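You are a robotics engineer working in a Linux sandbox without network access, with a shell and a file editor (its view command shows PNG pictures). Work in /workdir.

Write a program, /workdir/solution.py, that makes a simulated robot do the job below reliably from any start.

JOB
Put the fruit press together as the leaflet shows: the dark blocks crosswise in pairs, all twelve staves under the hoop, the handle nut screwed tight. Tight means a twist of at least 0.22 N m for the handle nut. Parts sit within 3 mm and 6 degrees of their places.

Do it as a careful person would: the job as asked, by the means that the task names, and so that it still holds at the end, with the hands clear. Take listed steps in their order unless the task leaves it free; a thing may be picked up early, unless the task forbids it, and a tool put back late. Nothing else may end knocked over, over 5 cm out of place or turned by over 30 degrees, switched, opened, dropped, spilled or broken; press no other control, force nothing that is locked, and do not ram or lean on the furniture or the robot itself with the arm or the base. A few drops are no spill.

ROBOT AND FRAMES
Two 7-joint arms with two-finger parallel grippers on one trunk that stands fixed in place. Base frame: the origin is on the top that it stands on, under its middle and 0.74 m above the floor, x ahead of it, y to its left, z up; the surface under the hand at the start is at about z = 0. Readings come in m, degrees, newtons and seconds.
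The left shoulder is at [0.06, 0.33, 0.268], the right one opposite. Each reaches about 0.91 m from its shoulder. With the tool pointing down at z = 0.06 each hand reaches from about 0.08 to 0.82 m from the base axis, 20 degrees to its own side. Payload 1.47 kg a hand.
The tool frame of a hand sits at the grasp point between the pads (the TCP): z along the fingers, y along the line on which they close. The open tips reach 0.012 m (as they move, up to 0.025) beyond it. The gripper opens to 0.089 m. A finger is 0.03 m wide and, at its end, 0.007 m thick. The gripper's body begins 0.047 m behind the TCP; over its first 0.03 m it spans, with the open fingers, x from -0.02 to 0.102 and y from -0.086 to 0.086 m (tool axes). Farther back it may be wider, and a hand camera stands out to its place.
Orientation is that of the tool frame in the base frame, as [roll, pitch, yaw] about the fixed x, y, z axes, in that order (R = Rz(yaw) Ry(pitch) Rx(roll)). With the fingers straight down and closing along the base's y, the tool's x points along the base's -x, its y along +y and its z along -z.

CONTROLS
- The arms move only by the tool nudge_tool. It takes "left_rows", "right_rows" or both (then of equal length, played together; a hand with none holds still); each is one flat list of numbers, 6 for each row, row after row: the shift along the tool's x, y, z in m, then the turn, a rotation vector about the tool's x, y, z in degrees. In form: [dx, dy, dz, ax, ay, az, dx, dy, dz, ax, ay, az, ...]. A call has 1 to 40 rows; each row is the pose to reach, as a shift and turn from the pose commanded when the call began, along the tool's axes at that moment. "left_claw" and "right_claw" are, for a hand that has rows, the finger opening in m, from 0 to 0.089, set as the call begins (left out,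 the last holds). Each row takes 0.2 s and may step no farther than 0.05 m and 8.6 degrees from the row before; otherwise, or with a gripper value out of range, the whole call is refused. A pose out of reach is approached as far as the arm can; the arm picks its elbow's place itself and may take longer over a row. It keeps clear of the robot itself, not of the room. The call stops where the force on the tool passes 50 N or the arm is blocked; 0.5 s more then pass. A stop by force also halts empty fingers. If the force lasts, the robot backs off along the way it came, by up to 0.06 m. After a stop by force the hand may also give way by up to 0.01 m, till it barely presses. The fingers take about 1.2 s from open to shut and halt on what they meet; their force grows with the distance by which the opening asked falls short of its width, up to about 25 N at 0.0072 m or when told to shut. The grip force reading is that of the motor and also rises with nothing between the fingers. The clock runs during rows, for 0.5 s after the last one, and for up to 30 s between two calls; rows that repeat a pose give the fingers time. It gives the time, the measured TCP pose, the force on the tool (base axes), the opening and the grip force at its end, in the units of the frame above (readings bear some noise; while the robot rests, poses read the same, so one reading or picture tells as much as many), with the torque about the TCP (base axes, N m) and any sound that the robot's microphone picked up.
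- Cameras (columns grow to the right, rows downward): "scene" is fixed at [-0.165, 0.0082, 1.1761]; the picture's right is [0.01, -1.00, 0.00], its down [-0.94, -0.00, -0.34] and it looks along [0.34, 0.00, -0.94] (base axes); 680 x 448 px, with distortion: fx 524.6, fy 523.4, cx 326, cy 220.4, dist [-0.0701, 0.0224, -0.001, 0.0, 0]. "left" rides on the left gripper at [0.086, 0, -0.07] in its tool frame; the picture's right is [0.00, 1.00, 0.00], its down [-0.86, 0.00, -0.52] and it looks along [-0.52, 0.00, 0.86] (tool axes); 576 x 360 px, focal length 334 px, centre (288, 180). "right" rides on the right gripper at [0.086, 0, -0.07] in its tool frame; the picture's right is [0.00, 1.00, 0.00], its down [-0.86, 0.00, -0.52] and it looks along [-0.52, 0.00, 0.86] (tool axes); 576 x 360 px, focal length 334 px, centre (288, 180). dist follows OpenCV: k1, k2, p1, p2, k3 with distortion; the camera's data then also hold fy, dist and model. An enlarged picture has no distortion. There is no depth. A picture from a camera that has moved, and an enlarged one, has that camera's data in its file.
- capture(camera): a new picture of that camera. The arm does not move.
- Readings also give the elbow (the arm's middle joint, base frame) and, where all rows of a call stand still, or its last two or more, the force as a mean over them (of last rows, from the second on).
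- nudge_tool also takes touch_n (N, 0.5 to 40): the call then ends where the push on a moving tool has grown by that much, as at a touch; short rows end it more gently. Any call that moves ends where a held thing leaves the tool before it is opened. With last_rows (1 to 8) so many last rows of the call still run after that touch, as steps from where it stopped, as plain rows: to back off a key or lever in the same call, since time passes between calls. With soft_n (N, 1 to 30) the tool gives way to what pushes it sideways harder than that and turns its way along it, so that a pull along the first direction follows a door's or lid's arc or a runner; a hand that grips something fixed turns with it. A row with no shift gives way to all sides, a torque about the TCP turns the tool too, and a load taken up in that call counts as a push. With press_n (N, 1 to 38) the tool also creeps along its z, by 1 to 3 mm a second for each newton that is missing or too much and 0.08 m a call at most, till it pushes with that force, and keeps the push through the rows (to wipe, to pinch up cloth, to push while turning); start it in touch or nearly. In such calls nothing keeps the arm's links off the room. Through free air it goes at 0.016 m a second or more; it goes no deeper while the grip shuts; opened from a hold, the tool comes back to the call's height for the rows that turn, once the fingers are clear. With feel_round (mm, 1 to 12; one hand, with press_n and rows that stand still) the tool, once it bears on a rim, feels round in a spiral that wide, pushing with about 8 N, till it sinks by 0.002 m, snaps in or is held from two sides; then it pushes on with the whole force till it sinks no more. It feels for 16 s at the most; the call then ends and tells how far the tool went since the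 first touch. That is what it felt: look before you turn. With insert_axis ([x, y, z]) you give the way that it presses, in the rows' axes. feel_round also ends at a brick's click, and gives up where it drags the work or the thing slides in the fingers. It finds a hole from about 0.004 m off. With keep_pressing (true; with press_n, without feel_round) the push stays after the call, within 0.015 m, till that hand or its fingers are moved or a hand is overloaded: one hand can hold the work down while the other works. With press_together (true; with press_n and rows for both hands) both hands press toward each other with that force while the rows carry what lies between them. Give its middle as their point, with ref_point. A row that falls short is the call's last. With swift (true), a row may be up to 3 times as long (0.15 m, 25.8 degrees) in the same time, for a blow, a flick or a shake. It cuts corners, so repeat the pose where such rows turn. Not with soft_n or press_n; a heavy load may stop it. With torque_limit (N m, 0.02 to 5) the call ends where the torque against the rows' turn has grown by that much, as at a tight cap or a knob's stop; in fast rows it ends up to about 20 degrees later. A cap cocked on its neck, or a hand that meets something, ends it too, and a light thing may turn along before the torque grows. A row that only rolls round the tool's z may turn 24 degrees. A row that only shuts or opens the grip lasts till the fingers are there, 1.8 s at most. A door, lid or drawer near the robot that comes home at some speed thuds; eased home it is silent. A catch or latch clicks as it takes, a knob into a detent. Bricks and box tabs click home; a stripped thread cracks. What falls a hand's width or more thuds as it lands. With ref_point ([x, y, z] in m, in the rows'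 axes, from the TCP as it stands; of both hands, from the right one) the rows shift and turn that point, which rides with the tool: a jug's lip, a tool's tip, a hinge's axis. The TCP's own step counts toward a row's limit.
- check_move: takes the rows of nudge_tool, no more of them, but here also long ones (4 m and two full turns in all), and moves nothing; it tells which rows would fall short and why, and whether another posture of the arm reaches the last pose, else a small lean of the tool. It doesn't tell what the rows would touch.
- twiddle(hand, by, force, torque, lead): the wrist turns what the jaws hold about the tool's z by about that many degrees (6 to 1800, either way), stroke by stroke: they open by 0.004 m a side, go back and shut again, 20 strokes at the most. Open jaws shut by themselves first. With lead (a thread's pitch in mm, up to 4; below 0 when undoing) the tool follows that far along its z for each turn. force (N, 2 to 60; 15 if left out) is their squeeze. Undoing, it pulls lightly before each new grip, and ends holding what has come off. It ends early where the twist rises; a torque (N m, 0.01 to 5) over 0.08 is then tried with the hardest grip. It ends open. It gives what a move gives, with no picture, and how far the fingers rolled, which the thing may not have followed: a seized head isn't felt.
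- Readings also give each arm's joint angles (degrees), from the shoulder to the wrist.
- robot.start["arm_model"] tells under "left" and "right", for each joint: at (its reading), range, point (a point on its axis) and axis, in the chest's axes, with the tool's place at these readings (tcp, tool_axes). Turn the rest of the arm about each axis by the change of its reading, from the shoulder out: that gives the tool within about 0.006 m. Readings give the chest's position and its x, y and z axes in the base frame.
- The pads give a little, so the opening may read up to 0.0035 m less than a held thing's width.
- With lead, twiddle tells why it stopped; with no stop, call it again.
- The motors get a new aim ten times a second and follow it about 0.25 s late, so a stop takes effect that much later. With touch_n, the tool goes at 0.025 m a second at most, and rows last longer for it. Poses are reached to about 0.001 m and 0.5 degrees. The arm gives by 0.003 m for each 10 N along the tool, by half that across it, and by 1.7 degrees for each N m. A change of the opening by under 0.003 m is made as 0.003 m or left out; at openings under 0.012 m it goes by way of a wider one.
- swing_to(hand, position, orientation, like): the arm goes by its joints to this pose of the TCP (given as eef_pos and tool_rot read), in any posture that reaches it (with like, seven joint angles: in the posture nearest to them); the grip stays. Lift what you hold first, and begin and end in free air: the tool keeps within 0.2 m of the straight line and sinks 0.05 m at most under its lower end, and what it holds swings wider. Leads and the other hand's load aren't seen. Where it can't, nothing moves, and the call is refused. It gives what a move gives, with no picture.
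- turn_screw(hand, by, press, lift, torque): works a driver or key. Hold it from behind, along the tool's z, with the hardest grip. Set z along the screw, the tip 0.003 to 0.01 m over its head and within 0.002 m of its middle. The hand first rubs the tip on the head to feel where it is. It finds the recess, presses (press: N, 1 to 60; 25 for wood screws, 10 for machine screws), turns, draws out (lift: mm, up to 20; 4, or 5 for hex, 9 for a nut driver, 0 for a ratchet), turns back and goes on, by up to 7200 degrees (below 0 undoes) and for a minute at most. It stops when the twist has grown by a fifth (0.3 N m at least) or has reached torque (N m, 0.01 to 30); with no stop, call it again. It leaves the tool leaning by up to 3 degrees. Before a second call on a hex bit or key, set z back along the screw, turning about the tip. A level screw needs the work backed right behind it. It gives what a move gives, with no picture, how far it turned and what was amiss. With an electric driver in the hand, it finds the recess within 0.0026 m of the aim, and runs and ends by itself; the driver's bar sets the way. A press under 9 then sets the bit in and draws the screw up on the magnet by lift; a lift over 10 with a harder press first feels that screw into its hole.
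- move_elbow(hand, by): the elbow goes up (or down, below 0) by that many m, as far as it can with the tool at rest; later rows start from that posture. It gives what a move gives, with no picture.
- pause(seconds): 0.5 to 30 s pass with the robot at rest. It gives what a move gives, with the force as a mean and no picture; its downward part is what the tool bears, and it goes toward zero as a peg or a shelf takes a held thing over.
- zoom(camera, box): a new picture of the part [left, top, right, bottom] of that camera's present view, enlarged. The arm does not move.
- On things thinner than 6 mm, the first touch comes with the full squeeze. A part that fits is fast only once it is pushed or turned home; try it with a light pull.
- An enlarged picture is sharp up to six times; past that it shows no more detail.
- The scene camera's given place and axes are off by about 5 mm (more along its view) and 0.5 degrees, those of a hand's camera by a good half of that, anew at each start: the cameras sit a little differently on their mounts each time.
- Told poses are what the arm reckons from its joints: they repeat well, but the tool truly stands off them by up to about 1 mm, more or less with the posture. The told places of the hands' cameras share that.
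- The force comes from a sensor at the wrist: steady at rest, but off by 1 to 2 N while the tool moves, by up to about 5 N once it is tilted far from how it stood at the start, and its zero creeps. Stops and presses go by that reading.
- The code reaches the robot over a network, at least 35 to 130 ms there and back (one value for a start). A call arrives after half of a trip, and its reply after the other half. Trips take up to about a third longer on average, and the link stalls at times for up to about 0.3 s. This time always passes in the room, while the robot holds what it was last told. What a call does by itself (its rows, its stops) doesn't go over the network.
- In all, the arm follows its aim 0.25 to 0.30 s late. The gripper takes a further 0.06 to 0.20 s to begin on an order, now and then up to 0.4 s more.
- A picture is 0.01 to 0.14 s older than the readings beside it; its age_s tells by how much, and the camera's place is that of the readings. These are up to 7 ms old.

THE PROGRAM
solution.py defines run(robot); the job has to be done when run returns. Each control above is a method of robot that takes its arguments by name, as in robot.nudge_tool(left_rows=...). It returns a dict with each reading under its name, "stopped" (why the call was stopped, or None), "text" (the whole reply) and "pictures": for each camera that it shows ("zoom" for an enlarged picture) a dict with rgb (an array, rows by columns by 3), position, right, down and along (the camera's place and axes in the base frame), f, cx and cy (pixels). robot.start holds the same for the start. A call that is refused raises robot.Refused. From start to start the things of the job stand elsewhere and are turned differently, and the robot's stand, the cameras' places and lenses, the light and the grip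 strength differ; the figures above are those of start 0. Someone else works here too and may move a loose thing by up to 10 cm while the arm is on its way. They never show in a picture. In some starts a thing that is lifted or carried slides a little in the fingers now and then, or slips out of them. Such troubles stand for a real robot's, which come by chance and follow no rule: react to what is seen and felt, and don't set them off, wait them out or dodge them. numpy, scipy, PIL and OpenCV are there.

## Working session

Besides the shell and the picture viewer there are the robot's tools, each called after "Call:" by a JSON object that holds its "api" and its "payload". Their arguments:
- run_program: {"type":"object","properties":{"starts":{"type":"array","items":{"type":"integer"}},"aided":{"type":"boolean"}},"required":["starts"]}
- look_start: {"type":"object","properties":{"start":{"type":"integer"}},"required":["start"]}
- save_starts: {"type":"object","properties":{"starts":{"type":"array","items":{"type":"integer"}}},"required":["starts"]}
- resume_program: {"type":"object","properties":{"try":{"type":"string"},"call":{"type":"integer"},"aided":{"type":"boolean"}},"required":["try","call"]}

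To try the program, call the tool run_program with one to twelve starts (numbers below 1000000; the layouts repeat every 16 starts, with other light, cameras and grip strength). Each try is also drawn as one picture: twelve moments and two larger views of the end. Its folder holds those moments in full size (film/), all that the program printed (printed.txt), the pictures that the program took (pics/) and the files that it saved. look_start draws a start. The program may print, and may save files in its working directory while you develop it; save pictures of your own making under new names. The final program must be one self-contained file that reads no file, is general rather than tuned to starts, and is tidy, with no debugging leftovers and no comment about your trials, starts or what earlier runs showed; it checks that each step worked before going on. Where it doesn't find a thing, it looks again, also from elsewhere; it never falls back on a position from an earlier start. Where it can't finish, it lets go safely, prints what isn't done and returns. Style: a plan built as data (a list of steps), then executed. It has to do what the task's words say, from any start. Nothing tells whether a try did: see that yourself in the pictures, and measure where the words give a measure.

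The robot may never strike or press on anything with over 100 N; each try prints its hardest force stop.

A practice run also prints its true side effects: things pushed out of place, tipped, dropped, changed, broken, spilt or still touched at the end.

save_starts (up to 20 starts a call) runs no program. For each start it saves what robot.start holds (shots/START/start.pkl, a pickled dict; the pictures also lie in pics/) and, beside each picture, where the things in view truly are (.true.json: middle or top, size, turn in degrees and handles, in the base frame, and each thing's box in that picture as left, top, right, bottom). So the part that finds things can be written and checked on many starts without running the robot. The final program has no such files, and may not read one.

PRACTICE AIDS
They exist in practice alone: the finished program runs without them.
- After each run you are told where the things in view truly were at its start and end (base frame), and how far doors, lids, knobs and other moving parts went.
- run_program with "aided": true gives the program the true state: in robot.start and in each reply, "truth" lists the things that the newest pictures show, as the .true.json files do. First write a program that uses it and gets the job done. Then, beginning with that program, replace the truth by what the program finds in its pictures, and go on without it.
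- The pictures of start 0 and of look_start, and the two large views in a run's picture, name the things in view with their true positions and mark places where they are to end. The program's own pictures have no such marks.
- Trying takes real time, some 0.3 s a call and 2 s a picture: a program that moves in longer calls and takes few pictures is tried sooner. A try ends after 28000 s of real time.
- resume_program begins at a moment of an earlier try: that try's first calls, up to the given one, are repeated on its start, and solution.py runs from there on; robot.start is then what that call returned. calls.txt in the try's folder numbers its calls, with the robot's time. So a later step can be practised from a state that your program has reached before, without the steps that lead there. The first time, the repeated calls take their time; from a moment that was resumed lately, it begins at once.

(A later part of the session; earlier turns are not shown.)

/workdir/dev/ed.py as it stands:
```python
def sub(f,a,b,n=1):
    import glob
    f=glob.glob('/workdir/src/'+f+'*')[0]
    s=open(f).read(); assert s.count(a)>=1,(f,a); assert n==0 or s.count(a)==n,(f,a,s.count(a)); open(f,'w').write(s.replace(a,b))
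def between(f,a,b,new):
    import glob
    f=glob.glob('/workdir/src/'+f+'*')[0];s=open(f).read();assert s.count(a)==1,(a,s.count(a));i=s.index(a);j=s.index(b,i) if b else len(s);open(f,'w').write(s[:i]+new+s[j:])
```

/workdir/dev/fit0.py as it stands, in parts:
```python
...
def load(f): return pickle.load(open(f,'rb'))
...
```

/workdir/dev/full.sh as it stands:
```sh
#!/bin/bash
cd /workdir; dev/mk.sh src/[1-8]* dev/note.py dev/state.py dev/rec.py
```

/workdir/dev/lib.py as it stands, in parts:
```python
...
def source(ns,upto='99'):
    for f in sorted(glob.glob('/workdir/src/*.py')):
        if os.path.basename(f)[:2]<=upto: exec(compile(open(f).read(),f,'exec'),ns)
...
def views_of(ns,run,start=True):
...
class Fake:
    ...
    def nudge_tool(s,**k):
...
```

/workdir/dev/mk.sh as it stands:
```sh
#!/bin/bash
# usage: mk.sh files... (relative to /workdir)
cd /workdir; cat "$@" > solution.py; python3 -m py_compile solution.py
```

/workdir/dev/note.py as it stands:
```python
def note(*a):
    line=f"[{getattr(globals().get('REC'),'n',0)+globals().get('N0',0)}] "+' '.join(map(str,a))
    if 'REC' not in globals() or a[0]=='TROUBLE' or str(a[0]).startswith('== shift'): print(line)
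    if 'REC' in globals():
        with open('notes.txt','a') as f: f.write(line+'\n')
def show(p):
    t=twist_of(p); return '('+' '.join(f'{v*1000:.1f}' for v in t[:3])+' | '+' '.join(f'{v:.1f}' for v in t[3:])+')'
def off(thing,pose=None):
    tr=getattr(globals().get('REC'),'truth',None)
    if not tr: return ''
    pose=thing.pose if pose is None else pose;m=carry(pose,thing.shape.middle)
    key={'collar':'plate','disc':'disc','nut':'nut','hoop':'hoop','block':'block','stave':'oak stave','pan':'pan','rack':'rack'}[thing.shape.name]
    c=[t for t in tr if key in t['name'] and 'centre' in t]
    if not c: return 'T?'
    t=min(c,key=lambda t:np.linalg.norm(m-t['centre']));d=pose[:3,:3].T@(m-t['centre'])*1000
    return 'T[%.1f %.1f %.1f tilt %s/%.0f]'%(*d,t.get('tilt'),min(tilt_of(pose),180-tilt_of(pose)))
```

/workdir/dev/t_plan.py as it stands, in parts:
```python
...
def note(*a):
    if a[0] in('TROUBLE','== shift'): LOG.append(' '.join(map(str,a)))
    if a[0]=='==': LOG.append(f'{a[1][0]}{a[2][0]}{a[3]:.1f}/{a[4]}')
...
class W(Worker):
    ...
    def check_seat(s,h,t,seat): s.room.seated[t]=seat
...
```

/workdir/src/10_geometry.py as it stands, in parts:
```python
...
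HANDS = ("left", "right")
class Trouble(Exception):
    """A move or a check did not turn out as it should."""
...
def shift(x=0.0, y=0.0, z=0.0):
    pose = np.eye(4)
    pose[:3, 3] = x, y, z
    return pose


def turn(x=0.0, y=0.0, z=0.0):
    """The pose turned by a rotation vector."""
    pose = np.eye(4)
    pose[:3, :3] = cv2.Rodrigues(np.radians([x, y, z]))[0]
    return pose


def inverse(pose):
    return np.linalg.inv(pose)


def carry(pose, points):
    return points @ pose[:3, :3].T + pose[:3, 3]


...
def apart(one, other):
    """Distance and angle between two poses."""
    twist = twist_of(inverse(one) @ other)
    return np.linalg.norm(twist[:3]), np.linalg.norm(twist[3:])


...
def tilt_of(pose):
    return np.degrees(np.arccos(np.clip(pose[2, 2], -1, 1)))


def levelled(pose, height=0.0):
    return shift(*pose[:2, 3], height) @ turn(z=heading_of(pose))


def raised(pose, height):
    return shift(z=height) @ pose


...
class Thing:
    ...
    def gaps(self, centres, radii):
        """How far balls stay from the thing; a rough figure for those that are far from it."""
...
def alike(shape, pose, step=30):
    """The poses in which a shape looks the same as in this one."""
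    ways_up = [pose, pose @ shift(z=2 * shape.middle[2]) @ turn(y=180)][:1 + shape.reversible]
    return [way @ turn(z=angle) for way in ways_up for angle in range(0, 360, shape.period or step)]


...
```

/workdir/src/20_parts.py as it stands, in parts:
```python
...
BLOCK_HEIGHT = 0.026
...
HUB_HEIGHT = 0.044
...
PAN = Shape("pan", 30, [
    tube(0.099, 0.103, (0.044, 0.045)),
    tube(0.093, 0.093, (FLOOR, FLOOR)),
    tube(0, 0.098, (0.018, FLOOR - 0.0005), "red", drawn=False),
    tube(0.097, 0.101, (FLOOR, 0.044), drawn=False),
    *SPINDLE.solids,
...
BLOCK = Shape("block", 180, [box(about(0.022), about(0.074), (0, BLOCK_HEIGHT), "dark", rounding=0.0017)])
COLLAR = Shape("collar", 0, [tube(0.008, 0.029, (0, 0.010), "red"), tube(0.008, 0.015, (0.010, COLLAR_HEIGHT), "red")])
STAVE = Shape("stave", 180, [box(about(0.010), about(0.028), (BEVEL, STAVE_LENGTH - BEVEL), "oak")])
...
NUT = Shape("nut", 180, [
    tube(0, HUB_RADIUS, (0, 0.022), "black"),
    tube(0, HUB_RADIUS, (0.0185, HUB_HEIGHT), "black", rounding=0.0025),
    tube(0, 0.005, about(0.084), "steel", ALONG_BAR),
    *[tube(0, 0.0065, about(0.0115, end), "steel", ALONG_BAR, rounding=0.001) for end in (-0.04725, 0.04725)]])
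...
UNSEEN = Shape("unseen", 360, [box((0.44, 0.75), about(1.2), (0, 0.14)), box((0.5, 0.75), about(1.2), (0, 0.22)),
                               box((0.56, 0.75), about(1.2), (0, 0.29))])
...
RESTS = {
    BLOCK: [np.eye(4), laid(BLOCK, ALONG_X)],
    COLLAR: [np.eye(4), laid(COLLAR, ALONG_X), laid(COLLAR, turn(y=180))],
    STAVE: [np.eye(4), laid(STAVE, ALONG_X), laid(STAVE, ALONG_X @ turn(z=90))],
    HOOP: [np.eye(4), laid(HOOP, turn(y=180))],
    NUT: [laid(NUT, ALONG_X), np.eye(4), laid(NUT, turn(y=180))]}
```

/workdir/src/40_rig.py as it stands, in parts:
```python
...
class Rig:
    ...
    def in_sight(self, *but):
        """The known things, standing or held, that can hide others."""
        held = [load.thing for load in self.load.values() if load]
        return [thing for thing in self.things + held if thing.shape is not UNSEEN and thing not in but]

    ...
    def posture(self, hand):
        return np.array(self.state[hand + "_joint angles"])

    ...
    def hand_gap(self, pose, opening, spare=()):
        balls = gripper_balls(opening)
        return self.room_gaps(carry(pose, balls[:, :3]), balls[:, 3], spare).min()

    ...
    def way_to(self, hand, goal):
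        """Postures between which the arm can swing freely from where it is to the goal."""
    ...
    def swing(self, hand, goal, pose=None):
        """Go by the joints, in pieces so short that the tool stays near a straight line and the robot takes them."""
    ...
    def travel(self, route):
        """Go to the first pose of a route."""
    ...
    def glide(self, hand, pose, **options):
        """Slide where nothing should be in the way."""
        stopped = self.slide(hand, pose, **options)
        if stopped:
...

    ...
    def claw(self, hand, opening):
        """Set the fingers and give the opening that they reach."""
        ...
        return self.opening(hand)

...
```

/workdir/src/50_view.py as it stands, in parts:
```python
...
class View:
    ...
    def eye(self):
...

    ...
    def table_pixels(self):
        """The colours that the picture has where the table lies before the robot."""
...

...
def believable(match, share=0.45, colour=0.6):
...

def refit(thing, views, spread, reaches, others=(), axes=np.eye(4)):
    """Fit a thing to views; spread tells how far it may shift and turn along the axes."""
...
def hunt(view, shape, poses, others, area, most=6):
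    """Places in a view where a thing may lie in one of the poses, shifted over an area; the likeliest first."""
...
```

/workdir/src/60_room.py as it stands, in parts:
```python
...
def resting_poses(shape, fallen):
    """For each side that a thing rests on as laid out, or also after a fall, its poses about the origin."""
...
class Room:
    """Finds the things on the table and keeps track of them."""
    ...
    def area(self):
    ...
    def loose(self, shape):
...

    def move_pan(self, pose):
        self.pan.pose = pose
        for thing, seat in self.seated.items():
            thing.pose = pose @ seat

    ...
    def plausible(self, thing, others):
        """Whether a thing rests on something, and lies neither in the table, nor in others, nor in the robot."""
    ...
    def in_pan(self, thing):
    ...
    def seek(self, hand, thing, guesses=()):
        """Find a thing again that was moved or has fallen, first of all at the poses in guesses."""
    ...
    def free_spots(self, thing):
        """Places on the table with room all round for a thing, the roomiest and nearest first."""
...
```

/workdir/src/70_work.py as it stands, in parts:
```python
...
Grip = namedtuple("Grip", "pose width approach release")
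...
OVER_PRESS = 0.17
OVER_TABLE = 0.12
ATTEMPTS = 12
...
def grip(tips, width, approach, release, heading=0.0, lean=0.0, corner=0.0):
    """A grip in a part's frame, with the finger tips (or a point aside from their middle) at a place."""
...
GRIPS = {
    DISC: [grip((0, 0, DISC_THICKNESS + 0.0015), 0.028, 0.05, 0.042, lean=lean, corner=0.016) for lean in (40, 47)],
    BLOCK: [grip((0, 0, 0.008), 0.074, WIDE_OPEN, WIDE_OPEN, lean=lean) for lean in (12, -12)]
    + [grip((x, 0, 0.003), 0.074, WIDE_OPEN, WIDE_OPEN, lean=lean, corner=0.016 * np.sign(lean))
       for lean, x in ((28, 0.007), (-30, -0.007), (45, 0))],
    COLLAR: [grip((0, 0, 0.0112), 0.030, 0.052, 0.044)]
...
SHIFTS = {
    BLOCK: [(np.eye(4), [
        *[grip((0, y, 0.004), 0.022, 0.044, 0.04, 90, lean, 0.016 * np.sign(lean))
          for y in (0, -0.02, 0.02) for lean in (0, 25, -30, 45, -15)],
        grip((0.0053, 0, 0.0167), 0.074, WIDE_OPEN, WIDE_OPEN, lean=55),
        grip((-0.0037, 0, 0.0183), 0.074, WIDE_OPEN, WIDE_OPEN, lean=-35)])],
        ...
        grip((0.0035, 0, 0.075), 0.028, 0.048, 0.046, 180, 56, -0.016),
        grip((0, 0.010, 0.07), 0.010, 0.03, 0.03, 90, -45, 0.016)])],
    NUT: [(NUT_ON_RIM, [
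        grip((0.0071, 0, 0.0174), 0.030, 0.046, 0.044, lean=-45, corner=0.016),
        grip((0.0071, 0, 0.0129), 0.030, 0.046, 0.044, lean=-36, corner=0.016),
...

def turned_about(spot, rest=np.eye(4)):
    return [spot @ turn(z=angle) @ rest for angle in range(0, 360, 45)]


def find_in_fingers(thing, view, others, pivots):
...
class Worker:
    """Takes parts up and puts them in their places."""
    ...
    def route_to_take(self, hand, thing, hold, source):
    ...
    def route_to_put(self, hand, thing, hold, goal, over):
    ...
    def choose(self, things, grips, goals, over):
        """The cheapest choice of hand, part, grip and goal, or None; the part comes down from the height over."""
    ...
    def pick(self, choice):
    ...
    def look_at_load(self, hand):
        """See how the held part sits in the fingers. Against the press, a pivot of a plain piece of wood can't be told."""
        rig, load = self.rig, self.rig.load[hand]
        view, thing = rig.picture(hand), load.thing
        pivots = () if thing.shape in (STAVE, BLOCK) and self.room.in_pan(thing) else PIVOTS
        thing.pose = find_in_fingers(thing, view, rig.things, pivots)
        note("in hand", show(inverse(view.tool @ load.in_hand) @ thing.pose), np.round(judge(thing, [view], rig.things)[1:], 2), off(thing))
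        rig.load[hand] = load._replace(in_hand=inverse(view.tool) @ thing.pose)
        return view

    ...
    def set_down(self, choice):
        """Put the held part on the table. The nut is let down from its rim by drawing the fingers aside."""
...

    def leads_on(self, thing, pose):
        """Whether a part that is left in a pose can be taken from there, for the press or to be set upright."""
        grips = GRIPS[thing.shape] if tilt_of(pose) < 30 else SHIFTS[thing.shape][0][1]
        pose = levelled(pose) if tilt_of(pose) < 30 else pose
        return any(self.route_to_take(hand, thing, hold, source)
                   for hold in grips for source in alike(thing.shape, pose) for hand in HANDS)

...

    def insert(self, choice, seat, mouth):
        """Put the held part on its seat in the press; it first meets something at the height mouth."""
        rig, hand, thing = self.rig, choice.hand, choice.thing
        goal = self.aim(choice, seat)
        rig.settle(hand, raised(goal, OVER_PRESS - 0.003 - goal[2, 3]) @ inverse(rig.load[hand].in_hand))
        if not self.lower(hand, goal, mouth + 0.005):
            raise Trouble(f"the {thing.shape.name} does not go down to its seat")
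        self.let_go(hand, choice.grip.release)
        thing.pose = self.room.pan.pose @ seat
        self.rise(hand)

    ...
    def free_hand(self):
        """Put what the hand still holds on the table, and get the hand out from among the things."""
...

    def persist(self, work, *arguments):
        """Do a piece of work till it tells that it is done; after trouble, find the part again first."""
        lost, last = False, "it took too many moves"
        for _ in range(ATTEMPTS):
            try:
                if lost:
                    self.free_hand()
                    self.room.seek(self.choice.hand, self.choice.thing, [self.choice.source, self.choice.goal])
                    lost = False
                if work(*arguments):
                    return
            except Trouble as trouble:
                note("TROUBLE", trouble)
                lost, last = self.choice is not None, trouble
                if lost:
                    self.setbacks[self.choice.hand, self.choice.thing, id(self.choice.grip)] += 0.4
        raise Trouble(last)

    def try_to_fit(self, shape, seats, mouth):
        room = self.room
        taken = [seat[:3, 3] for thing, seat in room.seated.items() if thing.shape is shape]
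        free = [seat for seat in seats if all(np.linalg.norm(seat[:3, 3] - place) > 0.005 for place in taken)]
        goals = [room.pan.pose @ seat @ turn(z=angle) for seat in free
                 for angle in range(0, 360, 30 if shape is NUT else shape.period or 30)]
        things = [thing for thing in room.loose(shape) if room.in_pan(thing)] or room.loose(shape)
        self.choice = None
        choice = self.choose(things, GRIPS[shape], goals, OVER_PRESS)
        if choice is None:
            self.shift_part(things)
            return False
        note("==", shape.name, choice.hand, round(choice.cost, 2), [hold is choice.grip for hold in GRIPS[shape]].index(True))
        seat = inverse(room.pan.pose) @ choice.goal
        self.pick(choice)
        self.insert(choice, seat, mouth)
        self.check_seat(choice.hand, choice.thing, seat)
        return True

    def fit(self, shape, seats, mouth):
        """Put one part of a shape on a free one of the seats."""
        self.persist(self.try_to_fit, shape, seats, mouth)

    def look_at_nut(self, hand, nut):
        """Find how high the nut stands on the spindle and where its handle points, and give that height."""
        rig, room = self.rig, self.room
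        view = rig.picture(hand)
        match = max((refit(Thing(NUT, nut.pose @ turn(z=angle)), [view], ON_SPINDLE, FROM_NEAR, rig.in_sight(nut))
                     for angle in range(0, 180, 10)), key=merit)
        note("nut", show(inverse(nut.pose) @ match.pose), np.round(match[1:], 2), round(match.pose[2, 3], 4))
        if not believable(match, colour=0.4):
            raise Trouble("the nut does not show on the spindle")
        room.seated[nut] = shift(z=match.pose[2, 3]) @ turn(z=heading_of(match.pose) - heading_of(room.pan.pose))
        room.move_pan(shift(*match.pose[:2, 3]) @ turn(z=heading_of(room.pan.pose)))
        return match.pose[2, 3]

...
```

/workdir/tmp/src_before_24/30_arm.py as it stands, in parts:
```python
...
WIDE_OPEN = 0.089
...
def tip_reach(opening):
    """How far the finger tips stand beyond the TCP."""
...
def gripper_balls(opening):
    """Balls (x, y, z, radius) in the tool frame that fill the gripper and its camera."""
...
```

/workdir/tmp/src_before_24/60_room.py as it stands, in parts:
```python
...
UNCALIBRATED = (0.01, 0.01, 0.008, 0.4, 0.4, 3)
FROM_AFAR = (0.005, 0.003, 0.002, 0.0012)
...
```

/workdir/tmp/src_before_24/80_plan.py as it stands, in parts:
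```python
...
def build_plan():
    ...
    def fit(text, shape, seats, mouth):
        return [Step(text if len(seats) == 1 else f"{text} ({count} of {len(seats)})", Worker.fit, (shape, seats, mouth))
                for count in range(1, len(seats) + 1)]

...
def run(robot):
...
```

```bash
cd /workdir && cp -r src tmp/src_mid_24 && cat > tmp/e1.py <<'EOF'
import sys; sys.path.insert(0,'dev')
from ed import *
sub('70','''        grip((0, 0.010, 0.07), 0.010, 0.03, 0.03, 90, -45, 0.016)])],
''','''        grip((0, 0.010, 0.07), 0.010, 0.03, 0.03, 90, -45, 0.016)])],
    COLLAR: [(np.eye(4), [grip((0, 0, 0.001), 0.058, 0.076, 0.074, lean=lean, corner=0.016 * np.sign(lean)) for lean in (45, -45)])],
''')
sub('70','''

def turned_about(spot, rest=np.eye(4)):
''','''
# Where else a part can be pinched after a fall: a point in its frame, the axis across it and its width along that axis.
PINCHES = {
    BLOCK: [((0, y, BLOCK_HEIGHT / 2), axis, width) for y in (0, -0.025, 0.025) for axis, width in ((0, 0.022), (2, BLOCK_HEIGHT))]
    + [((0, 0, BLOCK_HEIGHT / 2), 1, 0.074)],
    STAVE: [((0, 0, z), axis, width) for z in (0.05, 0.03, 0.07, 0.012, 0.088) for axis, width in ((1, 0.028), (0, 0.010))],
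    COLLAR: [((0, 0, z), axis, width) for z, width in ((0.005, 0.058), (0.015, 0.030)) for axis in (0, 1)],
    NUT: [((0, 0, z), axis, 0.030) for z in (0.02, 0.01) for axis in (1, 0)] + [((0.009, 0, HUB_HEIGHT / 2), 2, HUB_HEIGHT)]}


def pinching_grips(thing):
    """Grips from all sides at a part's pinches that leave the fingers clear of the rest of it; the fullest first."""
    onto_axis = (turn(z=90), np.eye(4), turn(x=90))
    for depth, aside in product((0.009, 0.003), (0, -0.013, 0.013)):
        for (point, axis, width), roll, flip in product(PINCHES.get(thing.shape, ()), range(0, 360, 15), (0, 180)):
            pose = shift(*point) @ onto_axis[axis] @ turn(y=roll) @ turn(z=flip) @ shift(aside, 0, depth - tip_reach(width))
            balls, opening = gripper_balls(width + 0.002), min(width + 0.018, WIDE_OPEN)
            if tilt_of(thing.pose @ pose) > 120 and thing.gaps(carry(thing.pose @ pose, balls[:, :3]), balls[:, 3]).min() > 0:
                yield Grip(pose, width, opening, opening)


def turned_about(spot, rest=np.eye(4)):
''')
between('70','    def leads_on(self, thing, pose):','    def insert(self','''    def within_reach(self, thing, grips, pose):
        return any(self.route_to_take(hand, thing, hold, source) for hold in grips for source in alike(thing.shape, pose) for hand in HANDS)

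    def leads_on(self, thing, pose):
        """Whether a part that is left in a pose can be taken from there, for the press or to be set upright."""
        if tilt_of(pose) < 30:
            return self.within_reach(thing, GRIPS[thing.shape], levelled(pose))
        return any(self.within_reach(thing, grips, pose) for _, grips in SHIFTS.get(thing.shape, [])[:1])

    def ways_to_shift(self, things):
        """Parts, each with a pose to leave it in and grips for that: first the usual ones, then any that have room."""
        rig, shape = self.rig, things[0].shape
        for (rest, grips), thing in product(SHIFTS.get(shape, []) + [(np.eye(4), GRIPS[shape])], things):
            yield thing, rest, grips
        for thing in things:
            roomy = [hold for hold in pinching_grips(thing) if rig.hand_gap(thing.pose @ hold.pose, hold.approach, [thing]) > 0]
            for rest in (way for rest in RESTS.get(shape, ()) for way in alike(shape, rest, 90)):
                yield thing, rest, [hold for hold in roomy if tilt_of(rest @ hold.pose) > 120
                                    and rig.hand_gap(rest @ hold.pose, hold.release, rig.things, walls=False) > 0][:16]

    def shift_part(self, things):
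        """Bring one of the things to a free spot and, if that can be done, upright. Tell whether there was a way."""
        for thing, rest, grips in self.ways_to_shift(things):
            for spot in self.room.free_spots(thing) if self.within_reach(thing, grips, thing.pose) else ():
                goals = [goal for goal in turned_about(spot, rest) if self.leads_on(thing, goal)]
                choice = self.choose([thing], grips, goals, OVER_TABLE)
                if choice:
                    note("== shift", thing.shape.name, choice.hand, round(choice.cost, 2), [hold is choice.grip for hold in grips].index(True), len(grips), show(choice.grip.pose), show(choice.goal))
                    self.pick(choice)
                    self.set_down(choice)
                    return True
        return False

''')
EOF
python3 tmp/e1.py; sed -n 1,5p /dev/null
```

```text
(no output)
```

```bash
cd /workdir && cat > tmp/e2.py <<'EOF'
import sys; sys.path.insert(0,'dev')
from ed import *
sub('70',', rig.things, walls=False)',', rig.things)')
between('70','    def persist(self, work','    def look_at_nut','''    def persist(self, work, *arguments):
        """Do a piece of work till it tells that it is done; after trouble, find the part again first."""
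        lost, last = False, "it took too many moves"
        for _ in range(ATTEMPTS):
            try:
                if lost:
                    self.free_hand()
                    self.room.seek(self.choice.hand, self.choice.thing, [self.choice.source, self.choice.goal])
                    lost = False
                if work(*arguments):
                    return
            except Missing:
                raise
            except Trouble as trouble:
                note("TROUBLE", trouble)
                lost, last = self.choice is not None, trouble
                if lost:
                    self.setbacks[self.choice.hand, self.choice.thing, id(self.choice.grip)] += 0.4
        raise Trouble(last)

    def try_to_fit(self, shape, seats, mouth, count):
        """Seat one more part, or bring one nearer to that. Parts that lie askew or in the pan come first."""
        room, self.choice = self.room, None
        free = [seat for seat in seats if not room.on_seat(shape, seat)]
        goals = [room.pan.pose @ seat @ turn(z=angle) for seat in free
                 for angle in range(0, 360, 30 if shape is NUT else shape.period or 30)]
        strays = [thing for thing in room.loose(shape) if room.in_pan(thing) or 8 < tilt_of(thing.pose) < 172]
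        for things in filter(None, (strays, [thing for thing in room.loose(shape) if thing not in strays])):
            choice = self.choose(things, GRIPS[shape], goals, OVER_PRESS)
            if choice:
                note("==", shape.name, choice.hand, round(choice.cost, 2), [hold is choice.grip for hold in GRIPS[shape]].index(True))
                seat = inverse(room.pan.pose) @ choice.goal
                self.pick(choice)
                self.insert(choice, seat, mouth)
                self.check_seat(choice.hand, choice.thing, seat)
                return len(seats) - len(free) + 1 >= count
            if self.shift_part(things):
                return False
        raise Trouble(f"no hand can get at the {shape.name}")

    def fit(self, shape, seats, mouth, count):
        """Put parts of a shape on the seats till so many of them are taken."""
        self.persist(self.try_to_fit, shape, seats, mouth, count)

''')
sub('60','''    def move_pan(self, pose):
''','''    def on_seat(self, shape, seat):
        return [thing for thing, taken in self.seated.items() if thing.shape is shape and apart(seat, taken)[0] < 0.005]

    def move_pan(self, pose):
''')
sub('80','Worker.fit, (shape, seats, mouth))','Worker.fit, (shape, seats, mouth, count))')
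EOF
python3 tmp/e2.py; dev/full.sh; export OMP_NUM_THREADS=1 OPENBLAS_NUM_THREADS=1; time python3 dev/t_plan.py "[0,13]" 0 0
```

```text
0 0 ok 60 | dl0.8/0 bl0.4/0 bl0.9/1 bl1.1/1 bl1.8/3 cr1.1/1 hl1.0/0 [== shift nut right 0.91 0 3  ] nr0.4/0
13 0 ok 55 | dr0.9/0 br0.4/0 bl0.9/0 bl0.6/1 bl1.1/0 cr1.8/2 hl0.4/0 [== shift nut left 1.52 2 3  ] nr0.7/0
real	1m56.642s
user	1m54.584s
sys	0m1.882s
```

```bash
cd /workdir && cat > dev/drop.py <<'EOF'
# ---- development only: let parts fall on purpose, to practise the recovery
_pick=Worker.pick
_D={}
def _drop(w,hand):
    rig=w.rig;o=rig.opening(hand)
    note('DROP',rig.load[hand].thing.shape.name,rig.load[hand].thing.middle)
    rig.robot.nudge_tool(**{hand+'_rows':[0.0]*18,hand+'_claw':min(o+0.008,0.089)})
    rig.claw(hand,0)
def _pick2(w,choice):
    _pick(w,choice)
    rig,hand=w.rig,choice.hand
    rng=_D.setdefault('rng',np.random.default_rng(int(abs(sum(rig.robot.start['right_eef_pos']))*1e4)+DROP_SEED))
    if _D.get(id(choice.thing)) or choice.goal[2,3]<0.025 and rng.random()<.6: return
    if rng.random()>DROP_P.get(choice.thing.shape.name,0): return
    _D[id(choice.thing)]=1
    kind=rng.choice(3,p=DROP_KIND)
    if kind==0:
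        rig.glide(hand,raised(rig.pose(hand),-rng.uniform(0,.11)))
    else:
        r=w.route_to_put(hand,choice.thing,choice.grip,choice.goal,OVER_PRESS)
        if kind==2: rig.travel(r)
        else:
            st=rig.way_to(hand,r.posture)
            if len(st)>1: rig.swing(hand,st[0]);st=st[1:]
            rig.swing(hand,rig.posture(hand)+(st[0]-rig.posture(hand))*rng.uniform(.15,.85))
    _drop(w,hand)
Worker.pick=_pick2
EOF
cat > dev/dropb.sh <<'EOF'
#!/bin/bash
# usage: dropb.sh "python settings"
cd /workdir; echo "$1" > tmp/dropcfg.py; dev/mk.sh src/[1-8]* dev/note.py dev/state.py dev/drop.py tmp/dropcfg.py dev/rec.py
EOF
chmod +x dev/dropb.sh
sed -i "s/if 'REC' not in globals() or a\[0\]=='TROUBLE' or str(a\[0\]).startswith('== shift'): print(line)/if 'REC' not in globals() or a[0] in('TROUBLE','DROP') or str(a[0]).startswith('== shift'): print(line[:90])/" dev/note.py
dev/dropb.sh "DROP_SEED=0;DROP_P=dict(stave=.25,block=.3,collar=.5,nut=.5,hoop=.3,disc=.3);DROP_KIND=(.6,.3,.1)"
```

```text
(no output)
```

Call:
{"api": "run_program", "payload": {"starts": [51,52,53,54], "aided": true}}

```text
start 51: the program ran to its end; ended at 1574 s after 864 calls; force stops 0; side effects: none; picture: runs/024_start51/film.png
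truly, at the start (base frame, m): press pan middle [0.25, 0.079, 0.068], turned -84.0 degrees; oak stave middle [0.449, 0.303, 0.056], turned -11.0 degrees; oak stave middle [0.439, 0.254, 0.056], turned -11.0 degrees; oak stave middle [0.43, 0.205, 0.056], turned -11.0 degrees; oak stave middle [0.504, 0.292, 0.056], turned -11.0 degrees; oak stave middle [0.494, 0.243, 0.056], turned -11.0 degrees; oak stave middle [0.485, 0.194, 0.056], turned -11.0 degrees; oak stave middle [0.434, -0.142, 0.056], turned -4.0 degrees; oak stave middle [0.43, -0.192, 0.056], turned -4.0 degrees; oak stave middle [0.426, -0.242, 0.056], turned -4.0 degrees; oak stave middle [0.489, -0.146, 0.056], turned -4.0 degrees; oak stave middle [0.486, -0.196, 0.056], turned -4.0 degrees; oak stave middle [0.482, -0.246, 0.056], turned -4.0 degrees; dark press block middle [0.465, 0.038, 0.013], turned 6.0 degrees; dark press block middle [0.332, 0.292, 0.013], turned 83.0 degrees; dark press block middle [0.228, 0.256, 0.013], turned 8.0 degrees
truly, at the end (base frame, m): press pan middle [0.25, 0.079, 0.068], turned -84.0 degrees; oak stave middle [0.281, 0.023, 0.08], turned -54.0 degrees; oak stave middle [0.214, 0.017, 0.08], turned -114.0 degrees; oak stave middle [0.302, 0.05, 0.08], turned -25.0 degrees; oak stave middle [0.181, 0.106, 0.08], turned 156.0 degrees; oak stave middle [0.203, 0.133, 0.08], turned -54.0 degrees; oak stave middle [0.187, 0.039, 0.08], turned 36.0 degrees; oak stave middle [0.248, 0.012, 0.08], turned -84.0 degrees; oak stave middle [0.296, 0.118, 0.08], turned 36.0 degrees; oak stave middle [0.308, 0.085, 0.08], turned 5.0 degrees; oak stave middle [0.175, 0.072, 0.08], turned 6.0 degrees; oak stave middle [0.269, 0.139, 0.08], turned 66.0 degrees;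 oak stave middle [0.234, 0.145, 0.08], turned 96.0 degrees; dark press block middle [0.269, 0.081, 0.059], turned 96.0 degrees; dark press block middle [0.245, 0.049, 0.085], turned -174.0 degrees; dark press block middle [0.238, 0.107, 0.085], turned -174.0 degrees
[72] DROP block [0.2692 0.0817 0.1834]
[74] TROUBLE the block slipped out of the fingers
[160] DROP block [0.3073 0.1562 0.1841]
[162] TROUBLE the block slipped out of the fingers
[175] == shift block left 3.08 15 17 (19.0 0.0 26.3 | -0.0 -125.0 -0.0) (311.0 381.8 0.0 |
[294] DROP stave [ 0.4849 -0.1986  0.1538]
[296] TROUBLE the stave slipped out of the fingers
[352] TROUBLE the stave does not go down to its seat
[426] DROP stave [0.4297 0.2038 0.1081]
[428] TROUBLE the stave slipped out of the fingers
[472] DROP stave [0.4089 0.1231 0.2051]
[474] TROUBLE the stave slipped out of the fingers
[492] == shift stave left 1.08 1 4 (-23.9 0.0 85.6 | 0.0 144.0 0.0) (311.0 382.7 0.0 | 0.0
[587] DROP stave [0.5026 0.2903 0.1179]
[589] TROUBLE the stave slipped out of the fingers
[673] DROP hoop [ 0.1523 -0.1488  0.121 ]
[675] TROUBLE the hoop slipped out of the fingers
[710] == shift nut right 1.35 2 3 (-22.8 0.0 22.5 | 160.4 -0.0 81.7) (501.0 -401.8 3.3 | 1
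The handle nut is down and bore a twist of 0.41 N m.
The press is put together.
calls 864 real 2078 cpu 188

start 52: the program ran to its end; ended at 83 s after 48 calls; force stops 0; side effects: none; picture: runs/024_start52/film.png
truly, at the start (base frame, m): press pan middle [0.318, 0.18, 0.068], turned -90.0 degrees; oak stave middle [0.385, 0.43, 0.056], turned -2.0 degrees; oak stave middle [0.383, 0.38, 0.056], turned -2.0 degrees; oak stave middle [0.381, 0.33, 0.056], turned -2.0 degrees; oak stave middle [0.441, 0.428, 0.056], turned -2.0 degrees; oak stave middle [0.439, 0.378, 0.056], turned -2.0 degrees; oak stave middle [0.437, 0.328, 0.056], turned -2.0 degrees; oak stave middle [0.413, 0.002, 0.056], turned 4.0 degrees; oak stave middle [0.416, -0.048, 0.056], turned 4.0 degrees; oak stave middle [0.42, -0.098, 0.056], turned 4.0 degrees; oak stave middle [0.469, 0.006, 0.056], turned 4.0 degrees; oak stave middle [0.472, -0.044, 0.056], turned 4.0 degrees; oak stave middle [0.476, -0.094, 0.056], turned 4.0 degrees; dark press block middle [0.257, 0.539, 0.013], turned -58.0 degrees; dark press block middle [0.043, 0.457, 0.013], turned 145.0 degrees; dark press block middle [0.55, 0.531, 0.013], turned -68.0 degrees
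truly, at the end (base frame, m): press pan middle [0.318, 0.18, 0.068], turned -90.0 degrees; oak stave middle [0.385, 0.43, 0.056], turned -2.0 degrees; oak stave middle [0.383, 0.38, 0.056], turned -2.0 degrees; oak stave middle [0.381, 0.33, 0.056], turned -2.0 degrees; oak stave middle [0.441, 0.428, 0.056], turned -2.0 degrees; oak stave middle [0.439, 0.378, 0.056], turned -2.0 degrees; oak stave middle [0.437, 0.328, 0.056], turned -2.0 degrees; oak stave middle [0.413, 0.002, 0.056], turned 4.0 degrees; oak stave middle [0.416, -0.048, 0.056], turned 4.0 degrees; oak stave middle [0.42, -0.098, 0.056], turned 4.0 degrees; oak stave middle [0.469, 0.006, 0.056], turned 4.0 degrees; oak stave middle [0.472, -0.044, 0.056], turned 4.0 degrees; oak stave middle [0.476, -0.094, 0.056], turned 4.0 degrees; dark press block middle [0.133, 0.201, 0.013], turned -38.0 degrees; dark press block middle [0.257, 0.539, 0.013], turned -58.0 degrees; dark press block middle [0.043, 0.457, 0.013], turned 145.0 degrees
Could not find the pan and the parts: could not find the pan.
Not done: find the pan and the parts; put the oak disc on the spindle; lay a dark block on the disc (1 of 2); lay a dark block on the disc (2 of 2); lay a dark block crosswise on the first pair (1 of 2); lay a dark block crosswise on the first pair (2 of 2); put the red collar on the spindle; stand a stave in its slot (1 of 12); stand a stave in its slot (2 of 12); stand a stave in its slot (3 of 12); stand a stave in its slot (4 of 12); stand a stave in its slot (5 of 12); stand a stave in its slot (6 of 12); stand a stave in its slot (7 of 12); stand a stave in its slot (8 of 12); stand a stave in its slot (9 of 12); stand a stave in its slot (10 of 12); stand a stave in its slot (11 of 12); stand a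 stave in its slot (12 of 12); put the hoop over the staves; set the handle nut on the spindle; screw the handle nut tight; take the hands clear.
calls 48 real 98 cpu 19

start 53: the program ran to its end; ended at 91 s after 50 calls; force stops 0; side effects: none; picture: runs/024_start53/film.png
truly, at the start (base frame, m): press pan middle [0.368, -0.02, 0.068], turned -90.0 degrees; oak stave middle [0.475, 0.23, 0.056], turned 1.0 degrees; oak stave middle [0.476, 0.181, 0.056], turned 1.0 degrees; oak stave middle [0.476, 0.131, 0.056], turned 1.0 degrees; oak stave middle [0.531, 0.231, 0.056], turned 1.0 degrees; oak stave middle [0.532, 0.181, 0.056], turned 1.0 degrees; oak stave middle [0.532, 0.131, 0.056], turned 1.0 degrees; oak stave middle [0.444, -0.205, 0.056], turned 6.0 degrees; oak stave middle [0.449, -0.254, 0.056], turned 6.0 degrees; oak stave middle [0.454, -0.304, 0.056], turned 6.0 degrees; oak stave middle [0.499, -0.199, 0.056], turned 6.0 degrees; oak stave middle [0.505, -0.249, 0.056], turned 6.0 degrees; oak stave middle [0.51, -0.298, 0.056], turned 6.0 degrees; dark press block middle [0.347, 0.439, 0.013], turned 61.0 degrees; dark press block middle [0.313, 0.307, 0.013], turned -176.0 degrees; dark press block middle [0.434, 0.315, 0.013], turned 121.0 degrees
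truly, at the end (base frame, m): press pan middle [0.368, -0.02, 0.068], turned -90.0 degrees; oak stave middle [0.475, 0.23, 0.056], turned 1.0 degrees; oak stave middle [0.476, 0.181, 0.056], turned 1.0 degrees; oak stave middle [0.476, 0.131, 0.056], turned 1.0 degrees; oak stave middle [0.531, 0.231, 0.056], turned 1.0 degrees; oak stave middle [0.532, 0.181, 0.056], turned 1.0 degrees; oak stave middle [0.532, 0.131, 0.056], turned 1.0 degrees; oak stave middle [0.444, -0.205, 0.056], turned 6.0 degrees; oak stave middle [0.449, -0.254, 0.056], turned 6.0 degrees; oak stave middle [0.454, -0.304, 0.056], turned 6.0 degrees; oak stave middle [0.499, -0.199, 0.056], turned 6.0 degrees; oak stave middle [0.505, -0.249, 0.056], turned 6.0 degrees; oak stave middle [0.51, -0.298, 0.056], turned 6.0 degrees; dark press block middle [0.347, 0.439, 0.013], turned 61.0 degrees; dark press block middle [0.434, 0.315, 0.013], turned 121.0 degrees; oak pressing disc middle [0.29, 0.158, 0.015], turned -178.0 degrees
Could not find the pan and the parts: could not find the pan.
Not done: find the pan and the parts; put the oak disc on the spindle; lay a dark block on the disc (1 of 2); lay a dark block on the disc (2 of 2); lay a dark block crosswise on the first pair (1 of 2); lay a dark block crosswise on the first pair (2 of 2); put the red collar on the spindle; stand a stave in its slot (1 of 12); stand a stave in its slot (2 of 12); stand a stave in its slot (3 of 12); stand a stave in its slot (4 of 12); stand a stave in its slot (5 of 12); stand a stave in its slot (6 of 12); stand a stave in its slot (7 of 12); stand a stave in its slot (8 of 12); stand a stave in its slot (9 of 12); stand a stave in its slot (10 of 12); stand a stave in its slot (11 of 12); stand a stave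 in its slot (12 of 12); put the hoop over the staves; set the handle nut on the spindle; screw the handle nut tight; take the hands clear.
calls 50 real 103 cpu 18

start 54: the program ran to its end; ended at 81 s after 47 calls; force stops 0; side effects: none; picture: runs/024_start54/film.png
truly, at the start (base frame, m): press pan middle [0.213, -0.062, 0.068], turned -70.0 degrees; oak stave middle [0.435, 0.021, 0.056], turned 20.0 degrees; oak stave middle [0.453, -0.026, 0.056], turned 20.0 degrees; oak stave middle [0.47, -0.073, 0.056], turned 20.0 degrees; oak stave middle [0.488, 0.04, 0.056], turned 20.0 degrees; oak stave middle [0.505, -0.007, 0.056], turned 20.0 degrees; oak stave middle [0.522, -0.053, 0.056], turned 20.0 degrees; oak stave middle [0.383, -0.344, 0.056], turned 22.0 degrees; oak stave middle [0.401, -0.391, 0.056], turned 22.0 degrees; oak stave middle [0.42, -0.437, 0.056], turned 22.0 degrees; oak stave middle [0.435, -0.323, 0.056], turned 22.0 degrees; oak stave middle [0.453, -0.37, 0.056], turned 22.0 degrees; oak stave middle [0.472, -0.416, 0.056], turned 22.0 degrees; dark press block middle [0.336, 0.159, 0.013], turned -11.0 degrees; dark press block middle [0.441, 0.147, 0.013], turned -177.0 degrees; dark press block middle [0.165, 0.128, 0.013], turned -110.0 degrees
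truly, at the end (base frame, m): press pan middle [0.213, -0.062, 0.068], turned -70.0 degrees; oak stave middle [0.435, 0.021, 0.056], turned 20.0 degrees; oak stave middle [0.453, -0.026, 0.056], turned 20.0 degrees; oak stave middle [0.47, -0.073, 0.056], turned 20.0 degrees; oak stave middle [0.488, 0.04, 0.056], turned 20.0 degrees; oak stave middle [0.505, -0.007, 0.056], turned 20.0 degrees; oak stave middle [0.522, -0.053, 0.056], turned 20.0 degrees; oak stave middle [0.401, -0.391, 0.056], turned 22.0 degrees; oak stave middle [0.42, -0.437, 0.056], turned 22.0 degrees; oak stave middle [0.435, -0.323, 0.056], turned 22.0 degrees; oak stave middle [0.453, -0.37, 0.056], turned 22.0 degrees; oak stave middle [0.472, -0.416, 0.056], turned 22.0 degrees; dark press block middle [0.336, 0.159, 0.013], turned -11.0 degrees; dark press block middle [0.441, 0.147, 0.013], turned -177.0 degrees; dark press block middle [0.165, 0.128, 0.013], turned -110.0 degrees; dark press block middle [0.386, 0.254, 0.013], turned 92.0 degrees
Could not find the pan and the parts: could not find the pan.
Not done: find the pan and the parts; put the oak disc on the spindle; lay a dark block on the disc (1 of 2); lay a dark block on the disc (2 of 2); lay a dark block crosswise on the first pair (1 of 2); lay a dark block crosswise on the first pair (2 of 2); put the red collar on the spindle; stand a stave in its slot (1 of 12); stand a stave in its slot (2 of 12); stand a stave in its slot (3 of 12); stand a stave in its slot (4 of 12); stand a stave in its slot (5 of 12); stand a stave in its slot (6 of 12); stand a stave in its slot (7 of 12); stand a stave in its slot (8 of 12); stand a stave in its slot (9 of 12); stand a stave in its slot (10 of 12); stand a stave in its slot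 (11 of 12); stand a stave in its slot (12 of 12); put the hoop over the staves; set the handle nut on the spindle; screw the handle nut tight; take the hands clear.
calls 47 real 93 cpu 18
```

```bash
cd /workdir && export OMP_NUM_THREADS=1 OPENBLAS_NUM_THREADS=1 && cat > tmp/t1.py <<'EOF'
import sys;sys.path.insert(0,'/workdir/dev')
from lib import *
def note(*a): print(*a)
show=off=lambda *a:''
source(globals())
for run in('runs/024_start52','runs/024_start53','runs/024_start54','runs/024_start51'):
    rig,vs=views_of(globals(),run);room=Room(rig);rig.things.append(Thing(UNSEEN,np.eye(4)))
    for hand in HANDS: rig.table_colour[hand]=np.median(np.vstack([v.table_pixels() for v in vs[:8] if v.hand==hand]),axis=0)
    others=rig.in_sight()
    for v in vs[2:8]:
        for poses in resting_poses(PAN,False):
            for p in hunt(v,PAN,poses,others,room.area()):
                m=refit(Thing(PAN,p),[v],UNCALIBRATED,FROM_AFAR,others)
                if m.edges>.5:
                    t=Thing(PAN,m.pose);sk=t.skin
                    print(run[-2:],v.n,m.pose[:3,3],np.round(m[1:],2),believable(m),room.plausible(t,others),sk[:,2].min())
EOF
python3 tmp/t1.py
```

```text
52 2 [0.3054 0.1778 0.0025] [0.88 0.97 0.65] True False 0.02044898347836235
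52 4 [ 0.3135  0.1773 -0.0081] [0.82 0.99 1.  ] True False 0.009279256040133663
52 6 [ 0.3091  0.1714 -0.0015] [0.59 0.93 0.65] False False 0.01619367059886451
52 10 [0.3134 0.1797 0.0035] [0.89 0.97 0.9 ] True False 0.02121044402625371
52 12 [0.3121 0.1804 0.0029] [0.92 0.89 1.  ] True False 0.02074040627527989
53 4 [ 0.3602 -0.0191  0.0006] [0.84 0.96 1.  ] True False 0.018438460498294756
53 6 [ 0.3609 -0.0195  0.0015] [0.86 0.97 0.78] True False 0.01905938504467939
53 12 [ 0.3612 -0.0187  0.0001] [0.82 0.97 1.  ] True False 0.017685512535544644
54 4 [ 0.205  -0.0617  0.0077] [0.83 0.98 0.77] True False 0.0252415119471195
54 6 [ 0.2057 -0.0662  0.0079] [0.91 0.97 1.  ] True False 0.02562092486603801
54 10 [ 0.2031 -0.0702 -0.0071] [0.78 0.98 0.83] True False 0.010703163261520564
54 12 [ 0.2047 -0.0697 -0.0075] [0.83 0.99 0.67] True False 0.010244848918636983
51 2 [ 0.2441  0.0756 -0.0093] [0.87 1.   0.34] False True 0.008243466454859509
51 4 [0.2434 0.0831 0.0004] [0.87 0.98 0.76] True False 0.0178465384370831
51 6 [0.2437 0.0823 0.0005] [0.73 0.97 0.86] True False 0.01826628719941002
51 10 [ 0.2391  0.0795 -0.0097] [0.89 0.91 1.  ] True True 0.007793177875479229
51 12 [ 0.2408  0.0793 -0.007 ] [0.85 0.85 0.86] True False 0.010576349807792651
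```

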